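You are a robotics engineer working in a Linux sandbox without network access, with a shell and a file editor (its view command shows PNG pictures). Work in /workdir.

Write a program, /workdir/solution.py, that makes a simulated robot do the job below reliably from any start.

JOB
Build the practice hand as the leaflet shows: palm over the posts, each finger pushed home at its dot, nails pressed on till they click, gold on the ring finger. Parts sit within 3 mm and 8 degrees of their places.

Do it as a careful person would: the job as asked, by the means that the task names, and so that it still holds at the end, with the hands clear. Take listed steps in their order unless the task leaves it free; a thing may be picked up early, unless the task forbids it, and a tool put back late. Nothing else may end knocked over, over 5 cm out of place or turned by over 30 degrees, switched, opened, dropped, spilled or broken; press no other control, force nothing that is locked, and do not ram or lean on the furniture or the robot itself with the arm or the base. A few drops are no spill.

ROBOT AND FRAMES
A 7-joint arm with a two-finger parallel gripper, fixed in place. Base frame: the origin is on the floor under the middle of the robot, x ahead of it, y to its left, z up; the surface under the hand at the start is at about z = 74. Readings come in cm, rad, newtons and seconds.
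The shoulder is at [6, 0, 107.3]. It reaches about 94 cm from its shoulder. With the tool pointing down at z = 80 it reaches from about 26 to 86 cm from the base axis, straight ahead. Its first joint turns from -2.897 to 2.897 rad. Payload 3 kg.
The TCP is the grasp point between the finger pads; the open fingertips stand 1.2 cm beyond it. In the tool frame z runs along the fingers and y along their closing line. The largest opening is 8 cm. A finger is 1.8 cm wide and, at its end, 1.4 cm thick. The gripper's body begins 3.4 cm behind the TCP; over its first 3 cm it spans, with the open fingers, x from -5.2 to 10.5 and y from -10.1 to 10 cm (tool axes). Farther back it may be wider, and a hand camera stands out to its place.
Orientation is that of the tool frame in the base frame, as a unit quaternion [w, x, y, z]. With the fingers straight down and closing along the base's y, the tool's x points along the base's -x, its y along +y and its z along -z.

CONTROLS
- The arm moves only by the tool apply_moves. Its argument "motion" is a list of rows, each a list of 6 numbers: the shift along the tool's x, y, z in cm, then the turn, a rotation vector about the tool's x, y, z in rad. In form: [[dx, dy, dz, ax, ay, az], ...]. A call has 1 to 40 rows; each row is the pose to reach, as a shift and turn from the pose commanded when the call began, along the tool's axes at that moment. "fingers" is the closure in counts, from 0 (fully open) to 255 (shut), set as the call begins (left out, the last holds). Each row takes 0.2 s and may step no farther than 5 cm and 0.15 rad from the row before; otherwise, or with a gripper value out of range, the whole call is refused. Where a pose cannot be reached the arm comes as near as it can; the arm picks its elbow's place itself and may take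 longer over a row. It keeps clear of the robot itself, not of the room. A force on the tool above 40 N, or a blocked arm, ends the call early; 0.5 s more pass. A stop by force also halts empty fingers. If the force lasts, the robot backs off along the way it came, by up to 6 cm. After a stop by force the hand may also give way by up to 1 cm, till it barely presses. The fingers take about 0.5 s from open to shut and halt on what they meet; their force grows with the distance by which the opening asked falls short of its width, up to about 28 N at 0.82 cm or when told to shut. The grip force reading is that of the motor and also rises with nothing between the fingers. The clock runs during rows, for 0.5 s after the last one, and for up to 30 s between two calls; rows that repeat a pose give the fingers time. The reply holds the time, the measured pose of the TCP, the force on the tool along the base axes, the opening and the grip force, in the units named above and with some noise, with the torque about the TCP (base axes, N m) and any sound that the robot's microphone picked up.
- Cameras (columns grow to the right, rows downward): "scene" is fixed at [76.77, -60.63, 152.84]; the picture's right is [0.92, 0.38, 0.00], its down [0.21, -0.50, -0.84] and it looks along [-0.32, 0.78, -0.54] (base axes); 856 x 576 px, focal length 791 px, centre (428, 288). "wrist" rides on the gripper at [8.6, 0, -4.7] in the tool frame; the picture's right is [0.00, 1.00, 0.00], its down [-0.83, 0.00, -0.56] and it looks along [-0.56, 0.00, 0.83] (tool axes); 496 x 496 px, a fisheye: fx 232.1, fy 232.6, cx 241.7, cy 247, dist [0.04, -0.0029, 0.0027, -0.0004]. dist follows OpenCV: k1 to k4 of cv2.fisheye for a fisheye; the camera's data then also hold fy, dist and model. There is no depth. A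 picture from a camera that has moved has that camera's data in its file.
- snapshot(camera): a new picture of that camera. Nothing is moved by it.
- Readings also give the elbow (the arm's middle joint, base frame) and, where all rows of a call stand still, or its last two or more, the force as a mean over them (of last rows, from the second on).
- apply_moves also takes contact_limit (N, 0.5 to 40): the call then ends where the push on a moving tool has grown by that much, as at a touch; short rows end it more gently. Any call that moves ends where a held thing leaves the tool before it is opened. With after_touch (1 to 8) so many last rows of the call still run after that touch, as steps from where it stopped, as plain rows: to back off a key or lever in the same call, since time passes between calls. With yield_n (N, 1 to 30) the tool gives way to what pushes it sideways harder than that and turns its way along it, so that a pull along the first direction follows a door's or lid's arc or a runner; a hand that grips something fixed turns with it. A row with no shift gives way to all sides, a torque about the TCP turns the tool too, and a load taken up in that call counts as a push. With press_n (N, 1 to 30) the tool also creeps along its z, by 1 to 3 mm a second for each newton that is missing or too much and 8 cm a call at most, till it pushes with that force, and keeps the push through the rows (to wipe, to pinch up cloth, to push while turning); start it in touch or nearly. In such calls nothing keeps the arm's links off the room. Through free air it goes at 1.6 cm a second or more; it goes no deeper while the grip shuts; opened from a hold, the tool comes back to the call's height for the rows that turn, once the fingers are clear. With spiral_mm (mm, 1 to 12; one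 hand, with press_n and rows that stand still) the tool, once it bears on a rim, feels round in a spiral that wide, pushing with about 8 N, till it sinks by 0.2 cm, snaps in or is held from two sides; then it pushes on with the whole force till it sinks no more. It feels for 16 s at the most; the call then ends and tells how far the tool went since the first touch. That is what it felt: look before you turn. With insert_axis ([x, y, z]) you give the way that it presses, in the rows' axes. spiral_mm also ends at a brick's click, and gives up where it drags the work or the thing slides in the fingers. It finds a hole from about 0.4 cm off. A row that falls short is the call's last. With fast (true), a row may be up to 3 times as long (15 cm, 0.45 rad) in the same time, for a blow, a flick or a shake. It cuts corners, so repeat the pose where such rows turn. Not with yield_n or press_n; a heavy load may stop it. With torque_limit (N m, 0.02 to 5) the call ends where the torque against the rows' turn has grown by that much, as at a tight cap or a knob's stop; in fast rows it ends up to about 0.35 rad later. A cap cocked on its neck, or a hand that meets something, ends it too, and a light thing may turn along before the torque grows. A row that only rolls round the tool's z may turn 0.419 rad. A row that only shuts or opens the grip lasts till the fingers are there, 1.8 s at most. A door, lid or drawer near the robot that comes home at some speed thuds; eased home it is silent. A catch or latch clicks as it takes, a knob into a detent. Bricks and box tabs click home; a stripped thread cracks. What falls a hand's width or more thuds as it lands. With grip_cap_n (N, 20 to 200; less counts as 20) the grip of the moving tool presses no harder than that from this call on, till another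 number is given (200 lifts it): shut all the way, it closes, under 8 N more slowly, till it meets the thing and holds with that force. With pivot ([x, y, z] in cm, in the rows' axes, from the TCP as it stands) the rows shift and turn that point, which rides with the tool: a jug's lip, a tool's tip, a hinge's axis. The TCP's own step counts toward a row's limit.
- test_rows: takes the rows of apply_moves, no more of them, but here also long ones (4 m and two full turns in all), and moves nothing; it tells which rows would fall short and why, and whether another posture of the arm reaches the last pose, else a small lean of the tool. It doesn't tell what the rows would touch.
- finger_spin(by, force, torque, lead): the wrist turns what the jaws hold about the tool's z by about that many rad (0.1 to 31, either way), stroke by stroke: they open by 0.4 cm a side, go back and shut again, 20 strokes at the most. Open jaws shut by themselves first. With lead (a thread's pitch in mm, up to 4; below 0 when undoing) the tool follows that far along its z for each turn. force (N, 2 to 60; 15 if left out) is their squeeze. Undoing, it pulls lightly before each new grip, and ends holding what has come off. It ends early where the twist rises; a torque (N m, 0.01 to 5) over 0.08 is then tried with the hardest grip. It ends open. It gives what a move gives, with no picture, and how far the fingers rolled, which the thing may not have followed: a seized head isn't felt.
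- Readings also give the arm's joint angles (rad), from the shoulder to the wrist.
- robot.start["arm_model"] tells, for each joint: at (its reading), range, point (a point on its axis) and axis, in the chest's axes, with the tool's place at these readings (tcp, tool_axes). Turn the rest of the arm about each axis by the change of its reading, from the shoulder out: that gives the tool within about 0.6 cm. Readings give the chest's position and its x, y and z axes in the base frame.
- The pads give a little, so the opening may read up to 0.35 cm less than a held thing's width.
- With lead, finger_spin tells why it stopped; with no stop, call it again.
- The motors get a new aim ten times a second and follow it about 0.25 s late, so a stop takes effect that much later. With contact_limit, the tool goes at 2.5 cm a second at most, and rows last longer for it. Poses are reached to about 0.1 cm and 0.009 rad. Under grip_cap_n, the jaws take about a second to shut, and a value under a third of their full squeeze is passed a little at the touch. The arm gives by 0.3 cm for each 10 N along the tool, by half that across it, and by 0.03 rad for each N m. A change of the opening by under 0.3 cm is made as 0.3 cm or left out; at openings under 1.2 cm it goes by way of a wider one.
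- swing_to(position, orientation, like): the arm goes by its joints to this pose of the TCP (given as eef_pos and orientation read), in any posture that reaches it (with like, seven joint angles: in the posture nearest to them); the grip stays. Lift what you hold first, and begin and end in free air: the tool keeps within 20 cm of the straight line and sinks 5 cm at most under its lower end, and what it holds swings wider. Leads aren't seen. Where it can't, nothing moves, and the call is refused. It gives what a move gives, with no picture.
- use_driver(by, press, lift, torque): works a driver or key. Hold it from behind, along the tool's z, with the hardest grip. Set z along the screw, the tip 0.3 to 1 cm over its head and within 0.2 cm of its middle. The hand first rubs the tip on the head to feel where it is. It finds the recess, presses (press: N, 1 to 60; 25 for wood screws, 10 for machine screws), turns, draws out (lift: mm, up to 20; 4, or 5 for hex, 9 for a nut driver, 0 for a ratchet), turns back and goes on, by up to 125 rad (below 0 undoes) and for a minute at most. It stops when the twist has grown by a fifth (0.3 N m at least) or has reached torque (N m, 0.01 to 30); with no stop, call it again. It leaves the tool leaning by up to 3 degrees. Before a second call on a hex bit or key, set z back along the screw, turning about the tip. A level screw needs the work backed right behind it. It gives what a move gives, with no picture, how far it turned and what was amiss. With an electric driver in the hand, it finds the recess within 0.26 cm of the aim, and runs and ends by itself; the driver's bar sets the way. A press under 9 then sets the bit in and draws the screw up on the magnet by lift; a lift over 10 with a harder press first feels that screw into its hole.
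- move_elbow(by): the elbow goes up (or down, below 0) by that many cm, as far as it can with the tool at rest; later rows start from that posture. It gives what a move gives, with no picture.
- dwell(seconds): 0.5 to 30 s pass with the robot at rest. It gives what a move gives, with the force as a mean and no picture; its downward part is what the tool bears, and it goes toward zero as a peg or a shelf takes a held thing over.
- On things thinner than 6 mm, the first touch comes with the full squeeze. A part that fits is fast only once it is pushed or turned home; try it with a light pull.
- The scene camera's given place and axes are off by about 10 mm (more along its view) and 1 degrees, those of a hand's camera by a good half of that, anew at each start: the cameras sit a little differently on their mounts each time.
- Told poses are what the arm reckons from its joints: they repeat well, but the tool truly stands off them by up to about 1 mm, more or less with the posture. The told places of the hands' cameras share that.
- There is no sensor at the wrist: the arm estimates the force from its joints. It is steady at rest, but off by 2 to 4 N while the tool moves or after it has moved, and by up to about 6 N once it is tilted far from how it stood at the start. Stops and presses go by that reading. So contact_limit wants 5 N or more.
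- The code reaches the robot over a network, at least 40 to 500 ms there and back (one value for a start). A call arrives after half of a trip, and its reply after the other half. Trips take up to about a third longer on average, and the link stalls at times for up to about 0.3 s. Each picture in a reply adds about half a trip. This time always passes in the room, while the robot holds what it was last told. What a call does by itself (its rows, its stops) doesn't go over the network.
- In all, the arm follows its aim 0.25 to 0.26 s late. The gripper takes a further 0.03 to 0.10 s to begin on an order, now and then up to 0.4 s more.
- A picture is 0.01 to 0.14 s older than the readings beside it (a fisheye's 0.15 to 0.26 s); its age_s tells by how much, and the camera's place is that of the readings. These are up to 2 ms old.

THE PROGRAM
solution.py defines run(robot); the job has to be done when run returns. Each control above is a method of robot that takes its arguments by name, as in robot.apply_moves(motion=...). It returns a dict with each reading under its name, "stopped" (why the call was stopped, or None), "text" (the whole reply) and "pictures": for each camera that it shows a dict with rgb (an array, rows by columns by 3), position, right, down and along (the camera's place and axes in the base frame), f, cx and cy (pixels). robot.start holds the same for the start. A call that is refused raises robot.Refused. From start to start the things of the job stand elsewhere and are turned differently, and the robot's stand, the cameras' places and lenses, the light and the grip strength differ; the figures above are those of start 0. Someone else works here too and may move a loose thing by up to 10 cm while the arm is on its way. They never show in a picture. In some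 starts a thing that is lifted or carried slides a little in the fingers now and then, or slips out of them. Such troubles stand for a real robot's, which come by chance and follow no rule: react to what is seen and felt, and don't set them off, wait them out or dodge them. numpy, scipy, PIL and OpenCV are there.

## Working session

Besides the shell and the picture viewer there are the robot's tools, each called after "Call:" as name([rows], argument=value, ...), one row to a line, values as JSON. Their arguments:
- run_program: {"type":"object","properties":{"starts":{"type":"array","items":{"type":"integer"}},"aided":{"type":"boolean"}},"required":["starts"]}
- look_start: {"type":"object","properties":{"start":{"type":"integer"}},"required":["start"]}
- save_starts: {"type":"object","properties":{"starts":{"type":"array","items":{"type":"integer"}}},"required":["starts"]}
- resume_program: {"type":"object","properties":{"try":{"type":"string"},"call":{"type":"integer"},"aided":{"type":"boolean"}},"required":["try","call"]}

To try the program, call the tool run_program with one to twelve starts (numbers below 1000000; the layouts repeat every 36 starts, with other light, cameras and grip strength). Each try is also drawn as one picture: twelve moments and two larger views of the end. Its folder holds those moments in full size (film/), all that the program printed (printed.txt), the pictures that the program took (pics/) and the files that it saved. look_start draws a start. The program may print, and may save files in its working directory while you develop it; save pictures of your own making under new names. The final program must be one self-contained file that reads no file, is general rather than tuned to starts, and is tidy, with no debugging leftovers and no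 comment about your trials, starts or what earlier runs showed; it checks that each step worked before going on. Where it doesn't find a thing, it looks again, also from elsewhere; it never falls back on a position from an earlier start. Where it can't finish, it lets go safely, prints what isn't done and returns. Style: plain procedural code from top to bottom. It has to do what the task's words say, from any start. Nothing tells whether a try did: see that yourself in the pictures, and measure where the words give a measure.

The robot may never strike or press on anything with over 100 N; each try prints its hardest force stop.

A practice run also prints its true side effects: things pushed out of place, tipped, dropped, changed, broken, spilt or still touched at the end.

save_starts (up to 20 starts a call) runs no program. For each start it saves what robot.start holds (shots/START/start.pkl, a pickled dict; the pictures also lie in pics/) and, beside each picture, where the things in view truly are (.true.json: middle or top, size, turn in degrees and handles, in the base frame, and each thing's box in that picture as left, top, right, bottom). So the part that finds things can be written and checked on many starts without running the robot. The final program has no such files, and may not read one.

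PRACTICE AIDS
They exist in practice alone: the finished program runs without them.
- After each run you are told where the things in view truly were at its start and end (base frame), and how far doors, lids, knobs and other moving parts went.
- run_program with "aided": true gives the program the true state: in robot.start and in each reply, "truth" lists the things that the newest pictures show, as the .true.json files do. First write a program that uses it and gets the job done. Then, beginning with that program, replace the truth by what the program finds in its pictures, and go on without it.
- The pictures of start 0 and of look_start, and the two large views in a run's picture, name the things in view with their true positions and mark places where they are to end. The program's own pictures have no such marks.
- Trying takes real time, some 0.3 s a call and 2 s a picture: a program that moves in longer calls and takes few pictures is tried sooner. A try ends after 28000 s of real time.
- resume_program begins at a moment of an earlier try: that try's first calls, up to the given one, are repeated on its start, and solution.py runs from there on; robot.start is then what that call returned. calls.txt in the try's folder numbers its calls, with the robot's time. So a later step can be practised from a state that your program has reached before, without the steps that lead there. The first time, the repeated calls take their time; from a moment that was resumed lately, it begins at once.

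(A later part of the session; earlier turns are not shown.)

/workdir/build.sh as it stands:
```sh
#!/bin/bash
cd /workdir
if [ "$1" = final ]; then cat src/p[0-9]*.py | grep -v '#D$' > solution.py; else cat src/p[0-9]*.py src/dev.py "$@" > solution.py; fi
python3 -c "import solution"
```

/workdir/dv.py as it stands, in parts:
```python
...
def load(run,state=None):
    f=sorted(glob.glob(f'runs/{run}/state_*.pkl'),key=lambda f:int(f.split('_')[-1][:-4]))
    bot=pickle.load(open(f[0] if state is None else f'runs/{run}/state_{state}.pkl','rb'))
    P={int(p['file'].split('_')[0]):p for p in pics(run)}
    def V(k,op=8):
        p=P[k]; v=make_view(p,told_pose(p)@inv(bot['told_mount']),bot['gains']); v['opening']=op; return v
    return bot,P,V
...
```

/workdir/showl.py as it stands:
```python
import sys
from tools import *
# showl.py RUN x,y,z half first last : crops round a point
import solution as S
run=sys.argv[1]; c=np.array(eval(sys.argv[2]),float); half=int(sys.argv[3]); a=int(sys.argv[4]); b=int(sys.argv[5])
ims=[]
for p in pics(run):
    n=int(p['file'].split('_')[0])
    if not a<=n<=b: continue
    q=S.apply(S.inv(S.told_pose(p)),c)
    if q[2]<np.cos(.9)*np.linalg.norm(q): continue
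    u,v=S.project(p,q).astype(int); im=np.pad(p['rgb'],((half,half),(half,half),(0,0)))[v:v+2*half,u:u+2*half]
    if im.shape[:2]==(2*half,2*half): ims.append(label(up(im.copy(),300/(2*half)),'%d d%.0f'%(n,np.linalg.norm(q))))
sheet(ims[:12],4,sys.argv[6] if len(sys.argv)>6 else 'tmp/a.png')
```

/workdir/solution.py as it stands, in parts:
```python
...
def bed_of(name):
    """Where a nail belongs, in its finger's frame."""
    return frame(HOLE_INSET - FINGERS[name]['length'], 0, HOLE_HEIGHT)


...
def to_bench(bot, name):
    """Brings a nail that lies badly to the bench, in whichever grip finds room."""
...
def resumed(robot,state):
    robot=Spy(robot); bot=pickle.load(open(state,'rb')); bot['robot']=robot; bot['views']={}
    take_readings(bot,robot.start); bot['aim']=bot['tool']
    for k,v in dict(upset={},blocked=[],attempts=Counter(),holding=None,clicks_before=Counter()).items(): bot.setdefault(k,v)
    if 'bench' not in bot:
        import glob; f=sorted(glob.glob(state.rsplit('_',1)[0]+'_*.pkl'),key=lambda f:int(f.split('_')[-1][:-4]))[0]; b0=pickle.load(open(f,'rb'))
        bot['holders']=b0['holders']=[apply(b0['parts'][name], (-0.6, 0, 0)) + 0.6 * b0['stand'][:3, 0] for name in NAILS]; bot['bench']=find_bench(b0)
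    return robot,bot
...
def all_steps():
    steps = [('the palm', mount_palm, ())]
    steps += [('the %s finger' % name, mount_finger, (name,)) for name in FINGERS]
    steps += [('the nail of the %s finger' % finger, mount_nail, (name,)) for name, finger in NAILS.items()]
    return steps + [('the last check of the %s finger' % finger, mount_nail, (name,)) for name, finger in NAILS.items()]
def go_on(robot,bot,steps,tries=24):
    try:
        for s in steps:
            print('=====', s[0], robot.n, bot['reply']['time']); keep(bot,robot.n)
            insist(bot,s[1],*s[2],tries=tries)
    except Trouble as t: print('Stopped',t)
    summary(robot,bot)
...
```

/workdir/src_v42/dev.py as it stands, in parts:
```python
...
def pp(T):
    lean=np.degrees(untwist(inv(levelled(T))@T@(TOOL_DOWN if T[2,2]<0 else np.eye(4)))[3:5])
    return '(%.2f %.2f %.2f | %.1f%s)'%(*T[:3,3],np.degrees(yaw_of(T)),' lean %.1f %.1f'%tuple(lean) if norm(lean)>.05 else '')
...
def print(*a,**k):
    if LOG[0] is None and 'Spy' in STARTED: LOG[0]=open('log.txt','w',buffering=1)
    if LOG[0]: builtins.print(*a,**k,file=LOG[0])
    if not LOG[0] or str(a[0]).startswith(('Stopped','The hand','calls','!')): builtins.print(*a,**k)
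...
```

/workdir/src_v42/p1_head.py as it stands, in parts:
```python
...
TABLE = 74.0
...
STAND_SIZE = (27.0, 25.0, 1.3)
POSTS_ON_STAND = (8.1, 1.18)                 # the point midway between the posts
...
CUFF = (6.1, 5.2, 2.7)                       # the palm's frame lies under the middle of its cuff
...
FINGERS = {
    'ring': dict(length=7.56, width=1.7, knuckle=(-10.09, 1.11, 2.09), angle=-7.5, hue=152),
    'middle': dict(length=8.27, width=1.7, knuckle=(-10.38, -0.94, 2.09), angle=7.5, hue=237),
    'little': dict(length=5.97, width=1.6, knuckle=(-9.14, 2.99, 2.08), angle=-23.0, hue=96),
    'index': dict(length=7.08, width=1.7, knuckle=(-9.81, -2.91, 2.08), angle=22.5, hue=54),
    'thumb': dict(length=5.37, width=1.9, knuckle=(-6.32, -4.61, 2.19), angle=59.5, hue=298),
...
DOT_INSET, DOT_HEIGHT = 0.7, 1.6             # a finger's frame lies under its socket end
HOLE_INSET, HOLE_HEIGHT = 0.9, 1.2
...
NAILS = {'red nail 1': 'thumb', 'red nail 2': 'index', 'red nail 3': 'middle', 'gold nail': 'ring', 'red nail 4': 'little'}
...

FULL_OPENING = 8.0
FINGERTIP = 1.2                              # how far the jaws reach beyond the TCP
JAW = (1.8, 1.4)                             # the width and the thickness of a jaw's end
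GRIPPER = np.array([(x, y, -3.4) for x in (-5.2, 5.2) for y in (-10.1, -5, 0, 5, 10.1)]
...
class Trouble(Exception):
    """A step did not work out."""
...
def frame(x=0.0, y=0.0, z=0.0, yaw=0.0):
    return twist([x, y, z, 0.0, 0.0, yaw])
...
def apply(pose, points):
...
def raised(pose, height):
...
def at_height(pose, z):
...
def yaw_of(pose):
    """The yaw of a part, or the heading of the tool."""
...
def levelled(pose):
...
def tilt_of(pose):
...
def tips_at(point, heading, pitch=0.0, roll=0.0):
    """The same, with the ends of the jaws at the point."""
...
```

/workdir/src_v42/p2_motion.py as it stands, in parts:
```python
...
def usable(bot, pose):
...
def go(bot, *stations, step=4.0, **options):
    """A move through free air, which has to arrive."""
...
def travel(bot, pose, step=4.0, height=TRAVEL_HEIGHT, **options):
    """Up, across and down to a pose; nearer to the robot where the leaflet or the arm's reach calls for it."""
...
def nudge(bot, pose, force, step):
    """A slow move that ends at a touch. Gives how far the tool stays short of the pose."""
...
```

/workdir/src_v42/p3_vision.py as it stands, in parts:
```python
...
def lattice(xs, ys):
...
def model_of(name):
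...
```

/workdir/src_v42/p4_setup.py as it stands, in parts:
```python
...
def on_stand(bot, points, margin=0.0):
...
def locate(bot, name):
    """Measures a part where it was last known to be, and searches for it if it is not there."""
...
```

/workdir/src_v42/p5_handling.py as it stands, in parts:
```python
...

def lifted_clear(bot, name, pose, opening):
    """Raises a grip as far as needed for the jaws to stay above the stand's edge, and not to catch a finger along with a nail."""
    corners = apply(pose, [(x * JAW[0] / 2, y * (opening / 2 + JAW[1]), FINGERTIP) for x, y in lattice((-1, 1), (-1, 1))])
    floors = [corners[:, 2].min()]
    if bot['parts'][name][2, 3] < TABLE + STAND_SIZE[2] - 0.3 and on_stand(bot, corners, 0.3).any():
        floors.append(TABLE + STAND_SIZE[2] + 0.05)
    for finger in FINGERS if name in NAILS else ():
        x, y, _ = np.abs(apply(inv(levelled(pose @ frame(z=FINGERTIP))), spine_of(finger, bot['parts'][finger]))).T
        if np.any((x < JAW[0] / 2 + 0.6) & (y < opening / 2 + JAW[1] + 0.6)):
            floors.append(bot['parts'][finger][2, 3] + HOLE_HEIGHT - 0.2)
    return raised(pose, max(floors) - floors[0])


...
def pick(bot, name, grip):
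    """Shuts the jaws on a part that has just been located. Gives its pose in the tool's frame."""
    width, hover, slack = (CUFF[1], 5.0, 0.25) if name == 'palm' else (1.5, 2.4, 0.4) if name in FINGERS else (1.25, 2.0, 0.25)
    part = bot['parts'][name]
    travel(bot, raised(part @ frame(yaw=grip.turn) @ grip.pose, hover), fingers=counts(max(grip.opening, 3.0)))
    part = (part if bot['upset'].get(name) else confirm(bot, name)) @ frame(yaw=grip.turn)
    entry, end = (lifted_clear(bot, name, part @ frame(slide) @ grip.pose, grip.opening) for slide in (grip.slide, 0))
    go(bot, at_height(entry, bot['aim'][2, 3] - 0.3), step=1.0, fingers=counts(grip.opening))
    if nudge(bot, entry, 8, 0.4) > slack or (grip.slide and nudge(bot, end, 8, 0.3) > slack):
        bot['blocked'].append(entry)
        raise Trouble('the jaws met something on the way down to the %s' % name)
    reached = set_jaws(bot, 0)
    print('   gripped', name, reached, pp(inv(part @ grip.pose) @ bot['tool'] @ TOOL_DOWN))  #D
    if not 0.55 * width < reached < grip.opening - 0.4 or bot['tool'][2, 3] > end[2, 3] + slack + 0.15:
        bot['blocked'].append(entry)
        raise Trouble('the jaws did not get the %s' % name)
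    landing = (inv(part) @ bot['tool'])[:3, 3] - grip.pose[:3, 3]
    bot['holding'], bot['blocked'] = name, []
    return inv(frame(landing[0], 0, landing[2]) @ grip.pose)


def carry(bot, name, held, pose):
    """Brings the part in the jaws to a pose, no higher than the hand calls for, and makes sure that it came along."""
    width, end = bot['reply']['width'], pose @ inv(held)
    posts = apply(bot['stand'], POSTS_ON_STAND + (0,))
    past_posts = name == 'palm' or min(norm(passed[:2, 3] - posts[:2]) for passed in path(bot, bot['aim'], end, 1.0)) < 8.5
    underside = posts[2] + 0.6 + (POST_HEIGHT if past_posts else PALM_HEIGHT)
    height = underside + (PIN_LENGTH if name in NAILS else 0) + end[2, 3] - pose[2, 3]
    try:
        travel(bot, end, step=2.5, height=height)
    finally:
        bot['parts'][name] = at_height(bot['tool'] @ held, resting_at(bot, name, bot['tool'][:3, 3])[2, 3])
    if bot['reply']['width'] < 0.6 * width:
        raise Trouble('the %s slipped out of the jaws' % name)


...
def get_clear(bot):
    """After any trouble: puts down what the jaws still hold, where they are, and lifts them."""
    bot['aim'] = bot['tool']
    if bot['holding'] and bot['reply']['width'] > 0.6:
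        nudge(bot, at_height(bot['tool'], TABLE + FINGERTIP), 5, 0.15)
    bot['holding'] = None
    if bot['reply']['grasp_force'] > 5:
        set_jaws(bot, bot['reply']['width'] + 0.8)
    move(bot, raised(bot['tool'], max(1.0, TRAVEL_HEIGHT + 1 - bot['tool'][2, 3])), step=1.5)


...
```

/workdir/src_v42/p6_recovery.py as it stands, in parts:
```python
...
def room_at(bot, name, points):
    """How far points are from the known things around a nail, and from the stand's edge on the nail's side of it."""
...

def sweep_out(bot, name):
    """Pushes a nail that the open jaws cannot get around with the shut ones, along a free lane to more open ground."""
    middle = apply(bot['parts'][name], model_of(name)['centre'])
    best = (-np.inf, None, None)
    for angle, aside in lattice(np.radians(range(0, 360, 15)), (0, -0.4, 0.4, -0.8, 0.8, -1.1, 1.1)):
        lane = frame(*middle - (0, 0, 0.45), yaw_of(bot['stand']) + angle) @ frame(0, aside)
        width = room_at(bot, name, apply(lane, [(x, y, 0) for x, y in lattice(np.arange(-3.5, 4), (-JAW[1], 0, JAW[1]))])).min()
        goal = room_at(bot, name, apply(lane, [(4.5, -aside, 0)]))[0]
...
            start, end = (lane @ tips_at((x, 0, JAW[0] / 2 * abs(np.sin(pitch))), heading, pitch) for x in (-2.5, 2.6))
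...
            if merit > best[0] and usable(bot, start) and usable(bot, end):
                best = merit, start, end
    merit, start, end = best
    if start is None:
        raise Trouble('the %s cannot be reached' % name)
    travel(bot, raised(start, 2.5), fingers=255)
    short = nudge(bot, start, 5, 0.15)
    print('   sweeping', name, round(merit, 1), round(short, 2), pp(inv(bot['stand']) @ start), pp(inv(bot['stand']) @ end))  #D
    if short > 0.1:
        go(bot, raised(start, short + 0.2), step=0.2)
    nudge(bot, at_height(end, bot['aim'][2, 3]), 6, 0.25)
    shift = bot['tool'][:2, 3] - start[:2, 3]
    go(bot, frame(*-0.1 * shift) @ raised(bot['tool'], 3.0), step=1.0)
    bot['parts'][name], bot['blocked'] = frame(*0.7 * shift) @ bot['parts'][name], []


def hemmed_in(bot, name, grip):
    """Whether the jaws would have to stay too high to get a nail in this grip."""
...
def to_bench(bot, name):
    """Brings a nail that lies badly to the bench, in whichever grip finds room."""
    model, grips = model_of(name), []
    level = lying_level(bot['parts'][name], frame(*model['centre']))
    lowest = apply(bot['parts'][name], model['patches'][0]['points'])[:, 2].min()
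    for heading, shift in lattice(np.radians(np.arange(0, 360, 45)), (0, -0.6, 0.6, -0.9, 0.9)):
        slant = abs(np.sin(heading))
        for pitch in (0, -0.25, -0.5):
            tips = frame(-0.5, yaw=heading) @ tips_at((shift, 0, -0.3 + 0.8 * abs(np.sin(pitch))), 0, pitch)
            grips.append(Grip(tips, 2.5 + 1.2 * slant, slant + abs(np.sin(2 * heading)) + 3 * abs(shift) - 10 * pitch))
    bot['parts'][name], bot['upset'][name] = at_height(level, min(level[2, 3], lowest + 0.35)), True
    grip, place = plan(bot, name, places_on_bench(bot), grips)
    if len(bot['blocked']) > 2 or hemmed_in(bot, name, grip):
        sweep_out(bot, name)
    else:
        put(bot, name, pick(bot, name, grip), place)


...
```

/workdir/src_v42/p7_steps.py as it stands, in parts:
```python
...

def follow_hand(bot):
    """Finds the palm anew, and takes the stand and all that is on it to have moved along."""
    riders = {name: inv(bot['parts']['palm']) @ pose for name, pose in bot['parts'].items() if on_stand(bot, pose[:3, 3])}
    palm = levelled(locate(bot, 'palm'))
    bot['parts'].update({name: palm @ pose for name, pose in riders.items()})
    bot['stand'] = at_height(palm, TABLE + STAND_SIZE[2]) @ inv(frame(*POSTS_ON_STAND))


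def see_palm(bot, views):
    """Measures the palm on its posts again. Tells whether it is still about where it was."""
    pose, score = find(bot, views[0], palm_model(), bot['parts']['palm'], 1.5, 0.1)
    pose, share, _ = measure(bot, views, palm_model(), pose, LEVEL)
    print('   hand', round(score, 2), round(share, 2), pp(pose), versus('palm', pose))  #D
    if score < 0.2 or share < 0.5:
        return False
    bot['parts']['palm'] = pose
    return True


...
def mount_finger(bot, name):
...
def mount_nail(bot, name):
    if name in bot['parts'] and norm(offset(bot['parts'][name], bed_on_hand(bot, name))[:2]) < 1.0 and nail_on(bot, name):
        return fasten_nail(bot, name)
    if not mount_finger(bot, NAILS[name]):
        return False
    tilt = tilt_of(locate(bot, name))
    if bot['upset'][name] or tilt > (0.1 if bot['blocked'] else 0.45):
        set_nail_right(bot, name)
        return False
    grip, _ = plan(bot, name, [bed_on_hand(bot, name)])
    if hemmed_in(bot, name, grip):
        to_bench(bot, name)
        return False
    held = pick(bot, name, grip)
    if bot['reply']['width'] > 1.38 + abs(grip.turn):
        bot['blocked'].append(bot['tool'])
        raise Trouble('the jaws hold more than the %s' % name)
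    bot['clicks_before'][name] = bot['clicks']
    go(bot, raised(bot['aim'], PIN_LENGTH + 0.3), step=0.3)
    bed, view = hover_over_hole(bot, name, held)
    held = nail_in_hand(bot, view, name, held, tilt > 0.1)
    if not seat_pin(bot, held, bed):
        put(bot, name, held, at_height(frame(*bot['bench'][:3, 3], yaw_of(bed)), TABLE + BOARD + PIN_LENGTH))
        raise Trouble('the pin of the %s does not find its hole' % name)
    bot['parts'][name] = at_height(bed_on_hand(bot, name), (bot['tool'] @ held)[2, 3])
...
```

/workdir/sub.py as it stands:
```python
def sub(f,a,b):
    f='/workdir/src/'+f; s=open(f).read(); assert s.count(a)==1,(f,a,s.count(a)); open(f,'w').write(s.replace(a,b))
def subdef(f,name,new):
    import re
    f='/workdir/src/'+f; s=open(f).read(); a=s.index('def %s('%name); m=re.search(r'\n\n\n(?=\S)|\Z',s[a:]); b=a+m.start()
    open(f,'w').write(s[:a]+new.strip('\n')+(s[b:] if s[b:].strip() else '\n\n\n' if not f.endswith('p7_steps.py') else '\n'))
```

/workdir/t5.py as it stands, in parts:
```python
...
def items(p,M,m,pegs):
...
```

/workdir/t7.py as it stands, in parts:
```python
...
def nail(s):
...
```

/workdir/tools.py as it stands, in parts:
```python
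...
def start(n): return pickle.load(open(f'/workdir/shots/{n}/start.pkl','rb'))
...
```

```bash
cd /workdir && cat > tmp/e.py <<'E'
from sub import *
subdef('p5_handling.py','lifted_clear','''
def back_of(name, pose):
    """Points on the upper side of a finger."""
    length, width = FINGERS[name]['length'], FINGERS[name]['width']
    x, angle = np.array(lattice(np.linspace(0.3 - length, 0, 20), np.linspace(0, np.pi, 13))).T
    height = np.interp(x, (HOLE_INSET - length, -DOT_INSET), (HOLE_HEIGHT, DOT_HEIGHT))
    return apply(pose, np.c_[x, width / 2 * np.cos(angle), height / 2 * (1 + np.sin(angle))])


def lifted_clear(bot, name, pose, opening):
    """Raises a grip as far as needed for the jaws to stay above the stand's edge, and not to catch a finger along with a nail."""
    corners = apply(pose, [(x * JAW[0] / 2, y * (opening / 2 + JAW[1]), FINGERTIP) for x, y in lattice((-1, 1), (-1, 1))])
    if bot['parts'][name][2, 3] < TABLE + STAND_SIZE[2] - 0.3 and on_stand(bot, corners, 0.3).any():
        pose = raised(pose, max(0.0, TABLE + STAND_SIZE[2] + 0.05 - corners[:, 2].min()))
    if name not in NAILS or not on_stand(bot, pose[:3, 3], 3.0):
        return pose
    backs = np.concatenate([back_of(finger, bot['parts'][finger]) for finger in FINGERS])
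    for lift in np.arange(0, 2.0, 0.05):
        x, y, z = apply(inv(raised(pose, lift)), backs).T
        if not np.any((np.abs(x) < JAW[0] / 2 + 0.05) & (np.abs(y) < opening / 2 + JAW[1]) & (z < FINGERTIP + 0.05)):
            break
    return raised(pose, lift)
''')
sub('p5_handling.py','''    width, hover, slack = (CUFF[1], 5.0, 0.25) if name == 'palm' else (1.5, 2.4, 0.4) if name in FINGERS else (1.25, 2.0, 0.25)
''','''    thinnest, hover, slack = (4.0, 5.0, 0.25) if name == 'palm' else (0.8, 2.4, 0.4) if name in FINGERS else (0.2, 2.0, 0.25)
''')
sub('p5_handling.py',"if not 0.55 * width < reached","if not thinnest < reached")
sub('p5_handling.py',"if bot['holding'] and bot['reply']['width'] > 0.6:","if bot['holding'] and bot['reply']['width'] > 0.2:")
sub('p5_handling.py',"    if bot['reply']['width'] < 0.6 * width:\n","    if bot['reply']['width'] < 0.2:\n")
sub('p5_handling.py',"    width, end = bot['reply']['width'], pose @ inv(held)\n","    end = pose @ inv(held)\n")
subdef('p6_recovery.py','sweep_out','''
def free_lane(bot, name):
    """The tool's poses at both ends of a push that takes a nail to more open ground, or None if there is no room for one."""
    middle = apply(bot['parts'][name], model_of(name)['centre'])
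    best = (-np.inf, None)
    for angle, aside in lattice(np.radians(range(0, 360, 15)), (0, -0.4, 0.4, -0.8, 0.8, -1.1, 1.1)):
        lane = frame(*middle - (0, 0, 0.45), yaw_of(bot['stand']) + angle) @ frame(0, aside)
        width = room_at(bot, name, apply(lane, [(x, y, 0) for x, y in lattice(np.arange(-3.5, 4), (-JAW[1], 0, JAW[1]))])).min()
        goal = room_at(bot, name, apply(lane, [(4.5, -aside, 0)]))[0]
        for heading, pitch in lattice((0, np.pi), (0, 0.27, -0.25, -0.5)):
            ends = [lane @ tips_at((x, 0, JAW[0] / 2 * abs(np.sin(pitch))), heading, pitch) for x in (-2.5, 2.6)]
            merit = 10 * min(width, 0.25) + min(goal, 3.0) - np.cos(angle) - abs(aside) - 2 * abs(pitch)
            if width > -0.2 and merit > best[0] and all(usable(bot, end) for end in ends):
                best = merit, ends
    return best[1]


def sweep(bot, name, start, end):
    """Pushes a nail along a lane with the shut jaws, at the height that they get down to behind it."""
    travel(bot, raised(start, 2.5), fingers=255)
    short = nudge(bot, start, 5, 0.15)
    print('   sweeping', name, round(short, 2), pp(inv(bot['stand']) @ start), pp(inv(bot['stand']) @ end))  #D
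    if short > 0.1:
        go(bot, raised(start, short + 0.2), step=0.2)
    nudge(bot, at_height(end, bot['aim'][2, 3]), 6, 0.25)
    shift = bot['tool'][:2, 3] - start[:2, 3]
    go(bot, frame(*-0.1 * shift) @ raised(bot['tool'], 3.0), step=1.0)
    bot['parts'][name], bot['blocked'] = frame(*0.7 * shift) @ bot['parts'][name], []
''')
sub('p6_recovery.py','''    if len(bot['blocked']) > 2 or hemmed_in(bot, name, grip):
        sweep_out(bot, name)''','''    lane = free_lane(bot, name) if len(bot['blocked']) > 2 or hemmed_in(bot, name, grip) else None
    if lane:
        sweep(bot, name, *lane)''')
sub('p6_recovery.py',"(0, -0.6, 0.6, -0.9, 0.9)):","np.linspace(-0.9, 0.9, 7)):")
sub('p6_recovery.py',"""\"\"\"Brings a nail that lies badly to the bench, in whichever grip finds room.\"\"\"""","""\"\"\"Brings a nail that lies badly to the bench in whichever grip finds room, or first pushes it to where there is room.\"\"\"""")
sub('p7_steps.py','''    if not mount_finger(bot, NAILS[name]):
        return False
    tilt = tilt_of(locate(bot, name))
    if bot['upset'][name] or tilt >''','''    strayed = name in bot['parts'] and on_stand(bot, bot['parts'][name][:3, 3])
    if not strayed and not mount_finger(bot, NAILS[name]):
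        return False
    tilt = tilt_of(locate(bot, name))
    if strayed or bot['upset'][name] or tilt >''')
sub('p7_steps.py','''    if bot['reply']['width'] > 1.38 + abs(grip.turn):
        bot['blocked'].append(bot['tool'])
        raise Trouble('the jaws hold more than the %s' % name)''','''    if not 0.9 < bot['reply']['width'] < 1.38 + abs(grip.turn):
        bot['blocked'].append(bot['tool'])
        raise Trouble('the %s sits badly in the jaws' % name)''')
subdef('p7_steps.py','follow_hand','''
def shift_hand(bot, palm):
    """Notes a new pose of the palm, and takes all that is on the stand to have moved along."""
    motion = palm @ inv(bot['parts']['palm'])
    bot['parts'].update({name: motion @ pose for name, pose in bot['parts'].items() if on_stand(bot, pose[:3, 3])}, palm=palm)


def follow_hand(bot):
    """Finds the palm anew, and with it the stand."""
    known = bot['parts']['palm']
    try:
        palm = levelled(locate(bot, 'palm'))
    finally:
        bot['parts']['palm'] = known
    shift_hand(bot, palm)
    bot['stand'] = at_height(palm, TABLE + STAND_SIZE[2]) @ inv(frame(*POSTS_ON_STAND))
''')
sub('p7_steps.py',"    bot['parts']['palm'] = pose\n    return True","    shift_hand(bot, pose)\n    return True")
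E
PYTHONPATH=. python3 tmp/e.py; grep -n "" runs/043_start62/calls.txt | sed -n '1,3p'; grep -c "" runs/043_start62/calls.txt; sed -n '536,545p' runs/043_start62/calls.txt | cut -c1-80; ls runs/043_start62
```

```text
1:1 2.9 s apply_moves
2:2 3.1 s snapshot
3:3 4.9 s apply_moves
655
536 1056.8 s apply_moves
537 1057.1 s snapshot
538 1060.3 s apply_moves
539 1060.7 s snapshot
540 1064.3 s apply_moves
541 1064.5 s snapshot
542 1068.0 s apply_moves
543 1068.2 s snapshot
544 1076.0 s apply_moves
545 1078.8 s apply_moves
calls.txt
film
film.png
log.txt
pics
printed.txt
solution.py
state_0.pkl
```

```bash
cd /workdir && cat > src/exp21.py <<'E'
def run(robot):
    robot,bot=resumed(robot,'/workdir/runs/036_start62/state_434.pkl')
    follow_hand(bot)
    bot['parts']['gold nail']=frame(33.54,33.91,75.62,1.0); bot['clicks_before']['gold nail']=bot['clicks']
    go_on(robot,bot,all_steps()[9:10],10)
E
./build.sh src/exp21.py && cat > t31.py <<'E'
from dv import *
import solution as S, time
bot,P,V=load('036_start62',434)
shift_hand(bot,frame(46.26,43.68,75.28,np.radians(52.9)))
bot['parts']['gold nail']=frame(33.54,33.91,75.62,1.0)
def tr(bot,pose,**k): 
    print(pp(inv(bot['parts']['gold nail'])@pose@frame(z=FINGERTIP))); raise SystemExit
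def pk(bot,name,grip):
    s=bot['parts'][name]@grip.pose; print('lift',(lifted_clear(bot,name,s,grip.opening)-s)[2,3],pp(s),time.time()-t0); raise SystemExit
S.travel=tr; S.pick=pk; t0=time.time()
to_bench(bot,'gold nail')
E
python3 t31.py
```

```text
   plan gold nail cost 55.6 own 9.4 turn 0 slide 0.0 (-1.54 1.04 1.14 | 135.0 lean 0.0 28.6) [True, False, False]
lift 0.5499999999999972 (31.83 33.18 76.76 | -167.7 lean -0.0 28.6) 0.808117151260376
```

```bash
cd /workdir && python3 - <<'E'
from sub import *
sub('p6_recovery.py',"tips_at((shift, 0, -0.3 + 0.8 * abs(np.sin(pitch))), 0, pitch)","tips_at((shift + pitch * (1.2 + shift), 0, -0.3 - 0.8 * np.sin(pitch)), 0, pitch)")
E
./build.sh src/exp21.py; python3 t31.py
```

```text
   plan gold nail cost 74.1 own 3.5 turn 0 slide 0.0 (-0.08 0.42 0.90 | 45.0) [True, False, False]
lift 1.2999999999999972 (33.14 34.08 76.52 | 102.3) 0.5646264553070068
```

```bash
cd /workdir && cat >> t31.py <<'E'
E
cat > t32.py <<'E'
from dv import *
import solution as S, time
bot,P,V=load('036_start62',434)
shift_hand(bot,frame(46.26,43.68,75.28,np.radians(52.9)))
name='gold nail'; N=bot['parts'][name]=frame(33.54,33.91,75.62,1.0)
for f in ('ring','little'): print(f,pp(inv(N)@bot['parts'][f]),pp(inv(N)@bot['parts'][f]@bed_of(f)))
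for h in (90,270,75,105,255,285):
  for pitch in (0,-.25,-.5,-.6):
    out=[]
    for shift in np.linspace(-.9,.9,7):
        s=N@frame(-.5,yaw=np.radians(h))@tips_at((shift + pitch * (1.2 + shift), 0, -0.3 - 0.8 * np.sin(pitch)), 0, pitch)
        out.append('%.2f%s'%((lifted_clear(bot,name,s,3.7)-s)[2,3],' ' if usable(bot,s) else '*'))
    print(h,pitch,*out)
E
python3 t32.py; python3 showl.py 043_start62 33.3,33.5,75.7 70 590 620 tmp/a.png
```

```text
ring (4.37 -3.47 -0.31 | -12.2) (-2.14 -2.07 0.89 | -12.2)
little (5.54 -1.42 -0.29 | -27.6) (1.04 0.93 0.91 | -27.6)
90 0 1.45  1.45  1.45  1.45  1.45  1.45  1.45 
90 -0.25 1.45  1.45  1.45  1.40  1.35  1.30  1.30 
90 -0.5 1.40  1.50  1.45  1.45  1.45  1.40  1.40 
90 -0.6 1.40  1.40  1.50  1.45  1.50  1.50  1.45 
270 0 1.45  1.45  1.45  1.45  1.45  1.45  1.45 
270 -0.25 1.50  1.45  1.40  1.35  1.30  1.25  1.20 
270 -0.5 1.50  1.50  1.45  1.40  1.40  1.40  1.30 
270 -0.6 1.45  1.45  1.50  1.45  1.45  1.40  1.45 
75 0 1.45  1.25  1.45  1.45  1.45  1.45  1.45 
75 -0.25 1.05  1.15  1.30  1.40  1.45  1.45  1.40 
75 -0.5 0.65  0.75  1.00  1.20  1.30  1.40  1.50 
75 -0.6 0.50  0.65  0.85  1.00  1.20  1.35  1.40 
105 0 1.45  1.45  1.45  1.45  1.45  1.40  1.35 
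105 -0.25 1.40  1.35  1.35  1.30  1.30  1.30  1.25 
105 -0.5 1.40  1.40  1.40  1.35  1.35  1.35  1.35 
105 -0.6 1.45  1.40  1.45  1.40  1.35  1.35  1.35 
255 0 1.45  1.45  1.45  1.45  1.45  1.25  1.45 
255 -0.25 1.35  1.30  1.25  1.15  1.10  1.05  1.00 
255 -0.5 1.35  1.25  1.15  1.10  1.00  0.90  0.85 
255 -0.6 1.35  1.30  1.20  1.15  1.05  0.95  0.90 
285 0 1.35  1.40  1.45  1.45  1.45  1.45  1.45 
285 -0.25 1.35  1.40  1.45  1.45  1.45  1.45  1.45 
285 -0.5 1.40  1.40  1.40  1.40  1.45  1.50  1.45 
285 -0.6 1.35  1.35  1.40  1.35  1.45  1.40  1.45 
```

View /workdir/tmp/a.png

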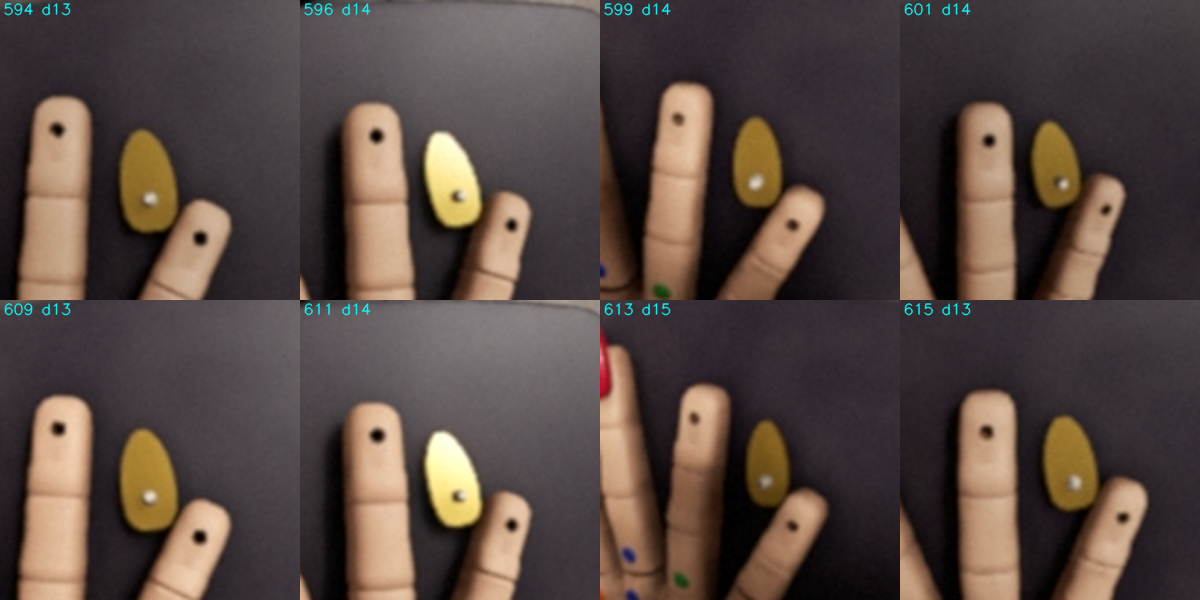

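```bash
cd /workdir && python3 - <<'E'
from sub import *
sub('p6_recovery.py',"np.radians(np.arange(0, 360, 45))","np.radians(np.arange(0, 360, 15))")
sub('p6_recovery.py',"slant + abs(np.sin(2 * heading)) + 3","slant + 3 * abs(np.sin(2 * heading)) + 3")
E
./build.sh src/exp21.py; python3 t31.py
```

```text
   plan gold nail cost 58.2 own 10.3 turn 0 slide 0.0 (-0.36 0.24 1.14 | 60.0 lean -0.0 28.6) [True, False, False]
lift 0.5999999999999943 (33.14 33.73 76.76 | 117.3 lean -0.0 28.6) 1.8520371913909912
```

Call:
resume_program(try="043_start62", call=537)

```text
start 62: the program ran to its end; ended at 1275 s after 104 calls; force stops 0; side effects: none; picture: runs/044_start62/film.png
truly, at the start (base frame, cm): practice stand middle [47.9, 39.4, 76.2], turned -40.0 degrees; practice palm middle [67.6, 26.7, 75.9], turned 149.0 degrees; practice ring finger middle [19.3, 68.6, 75.4], turned -60.0 degrees; practice thumb middle [21.4, 64.5, 75.4], turned -67.0 degrees; practice middle finger middle [23.3, 60.8, 75.4], turned -63.0 degrees; practice little finger middle [25.2, 57.1, 75.4], turned -58.0 degrees; practice index finger middle [30.1, 50.9, 75.3], turned -80.0 degrees; practice nail middle [68.9, 13.3, 76.0], turned -47.0 degrees; practice nail middle [71.5, 15.8, 76.0], turned -47.0 degrees; practice nail middle [74.2, 18.2, 76.0], turned -47.0 degrees; practice nail middle [76.8, 20.7, 76.0], turned -47.0 degrees; practice nail middle [79.5, 23.1, 76.0], turned -47.0 degrees; palm board middle [69.7, 23.9, 75.0], turned -47.0 degrees
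truly, at the end (base frame, cm): practice stand middle [42.1, 36.6, 76.2], turned -39.0 degrees; practice palm middle [44.5, 39.1, 76.7], turned -37.0 degrees; practice ring finger middle [36.2, 33.0, 76.1], turned -45.0 degrees; practice thumb middle [47.4, 32.5, 76.1], turned 19.0 degrees; practice middle finger middle [38.4, 30.5, 76.1], turned -30.0 degrees; practice little finger middle [35.1, 36.4, 76.1], turned -63.0 degrees; practice index finger middle [41.4, 29.9, 76.1], turned -19.0 degrees; practice nail middle [48.2, 30.3, 76.6], turned 18.0 degrees; practice nail middle [40.3, 26.9, 76.6], turned -20.0 degrees; practice nail middle [36.5, 27.1, 76.6], turned -29.0 degrees; practice nail middle [33.7, 30.6, 76.6], turned -46.0 degrees; practice nail middle [79.4, 23.1, 76.0], turned -47.0 degrees; finger board middle [23.4, 60.5, 74.3], turned -63.0 degrees; palm board middle [69.7, 23.9, 75.0], turned -47.0 degrees; practice hand leaflet middle [68.0, 59.5, 87.3], turned -40.0 degrees
calls 104 pics 20 sim None real 518
```

```bash
cd /workdir && grep -v "elbow\|      feel\|      sink\|hand 0" runs/044_start62/log.txt | cut -c1-170 | head -80
```

```text
   inspect palm [0.92 0.98] (46.46 43.57 75.30 | 51.8)
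   loose fit 0.97 (46.28 43.66 75.28 | 52.8 lean 0.1 0.2)
   inspected palm  (46.28 43.66 75.28 | 52.8) 
===== the nail of the ring finger 4 1063.8
   inspect gold nail [0.9  0.92] (33.55 33.98 75.62 | 54.5)
   loose fit 0.93 (33.56 33.95 75.71 | 57.1 lean -0.2 -7.7)
   pin shows 0.68
   inspected gold nail UPSET (33.54 33.93 75.63 | 57.1) 
   plan gold nail cost 58.1 own 10.3 turn 0 slide 0.0 (-0.36 0.24 1.14 | 60.0 lean -0.0 28.6) [True, False, False]
      #11 {'contact_limit': 8} [33.17, 33.84, 77.5] F [1.0, 1.6, -0.4] w 3.54 row 4: changed by as much as was asked;  
   gripped gold nail 0.0 (0.31 -0.06 -0.69 | -0.1 lean -0.1 0.0)
Trying again: the jaws did not get the gold nail
   inspect gold nail [0.91 0.89] (33.44 33.71 75.63 | 52.4)
   loose fit 0.97 (33.43 33.69 75.77 | 55.2 lean 1.2 -7.4)
   pin shows 0.73
   inspected gold nail UPSET (33.42 33.67 75.69 | 55.0) 
   plan gold nail cost 55.6 own 8.4 turn 0 slide 0.0 (-0.55 -0.17 1.14 | 75.0 lean 0.0 28.6) [True, False, False]
   gripped gold nail 0.21 (0.27 0.06 -0.42 | 0.1 lean 0.1 -0.1)
      #25 {'contact_limit': 5} [66.86, 21.9, 76.63] F [-0.5, 2.8, 1.6] w 0.21 row 10: changed by as much as was asked; 
   set down gold nail (0.00 0.04 -0.05 | 0.1 lean -0.0 -0.2)
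   finger ring 0.96 1.0 (0.03 -0.05 0.09 | -0.6)
   inspect gold nail [0.86 0.91] (67.07 22.03 75.05 | -42.3)
   loose fit 0.99 (67.14 22.03 74.95 | -42.1 lean 7.8 -7.1)
   pin shows 0.68
   inspected gold nail UPSET (67.11 22.02 74.88 | -43.1) 
   pinch 1.37 1.38 1.2
   trail -1.3 1.38 1.2 [0.2, 1.2, 0.2]
   trail -0.5 1.38 0.9 [2.0, 1.9, 0.7]
   trail 0.2 1.38 0.4 [1.4, -1.0, -0.8]
   trail 0.9 1.38 1.1 [0.7, 1.4, 0.9]
   trail 1.6 1.38 1.1 [1.3, -0.1, -1.1]
   trail 2.0 1.41 1.8 [2.5, 3.1, 1.4]
   trail 2.4 1.29 27.4 [1.0, 0.6, 0.2]
   finger ring 0.96 0.98 (0.02 -0.05 0.08 | -0.6)
   inspect gold nail [0.67 0.87] (64.59 24.18 75.10 | 132.0)
   loose fit 0.99 (64.72 24.11 75.15 | 132.9 lean -4.4 -13.4)
   pin shows -0.0
   inspected gold nail  (64.71 24.11 75.10 | 134.2 lean -0.3 -14.0) 
   plan gold nail cost 0.0 own 0.0 turn 0 slide 0.0 (-0.20 0.00 1.03 | -0.0) [True]
   confirm gold nail 0.88 (0.05 0.01 0.00 | 1.9)
   gripped gold nail 1.23 (-0.04 0.05 -0.02 | -0.0 lean -0.1 0.1)
   hole 1.0 (-0.05 -0.02 0.00 | -0.0)
   in hand gold nail 0.06 0
   pin 0 0 (0.03 0.01 0.13 | -0.4 lean 0.2 -0.3)
   nail on gold nail 0.8 0.98 (-0.01 0.01 0.22 | -2.5)
   pin shows -0.0
      #98 {} [33.96, 30.88, 78.18] F [1.9, -1.1, 20.5] w 0.0 None snap
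   nail on gold nail 0.8 0.99 (-0.02 0.01 0.10 | -2.4)
   pin shows -0.0
calls 104 pics 20 sim None real 518
```

```bash
cd /workdir && python3 - <<'E'
from sub import *
sub('p5_handling.py',"else (0.2, 2.0, 0.25)","else (EMPTY, 2.0, 0.25)")
sub('p5_handling.py',"bot['reply']['width'] > 0.2:","bot['reply']['width'] > EMPTY:")
sub('p5_handling.py',"bot['reply']['width'] < 0.2:","bot['reply']['width'] < EMPTY:")
sub('p1_head.py',"FULL_OPENING = 8.0\n","FULL_OPENING = 8.0\nEMPTY = 0.1                                  # shut jaws that read less than this hold nothing\n")
E
./build.sh && rm -rf src_v45 && cp -r src src_v45
```

```text
(no output)
```

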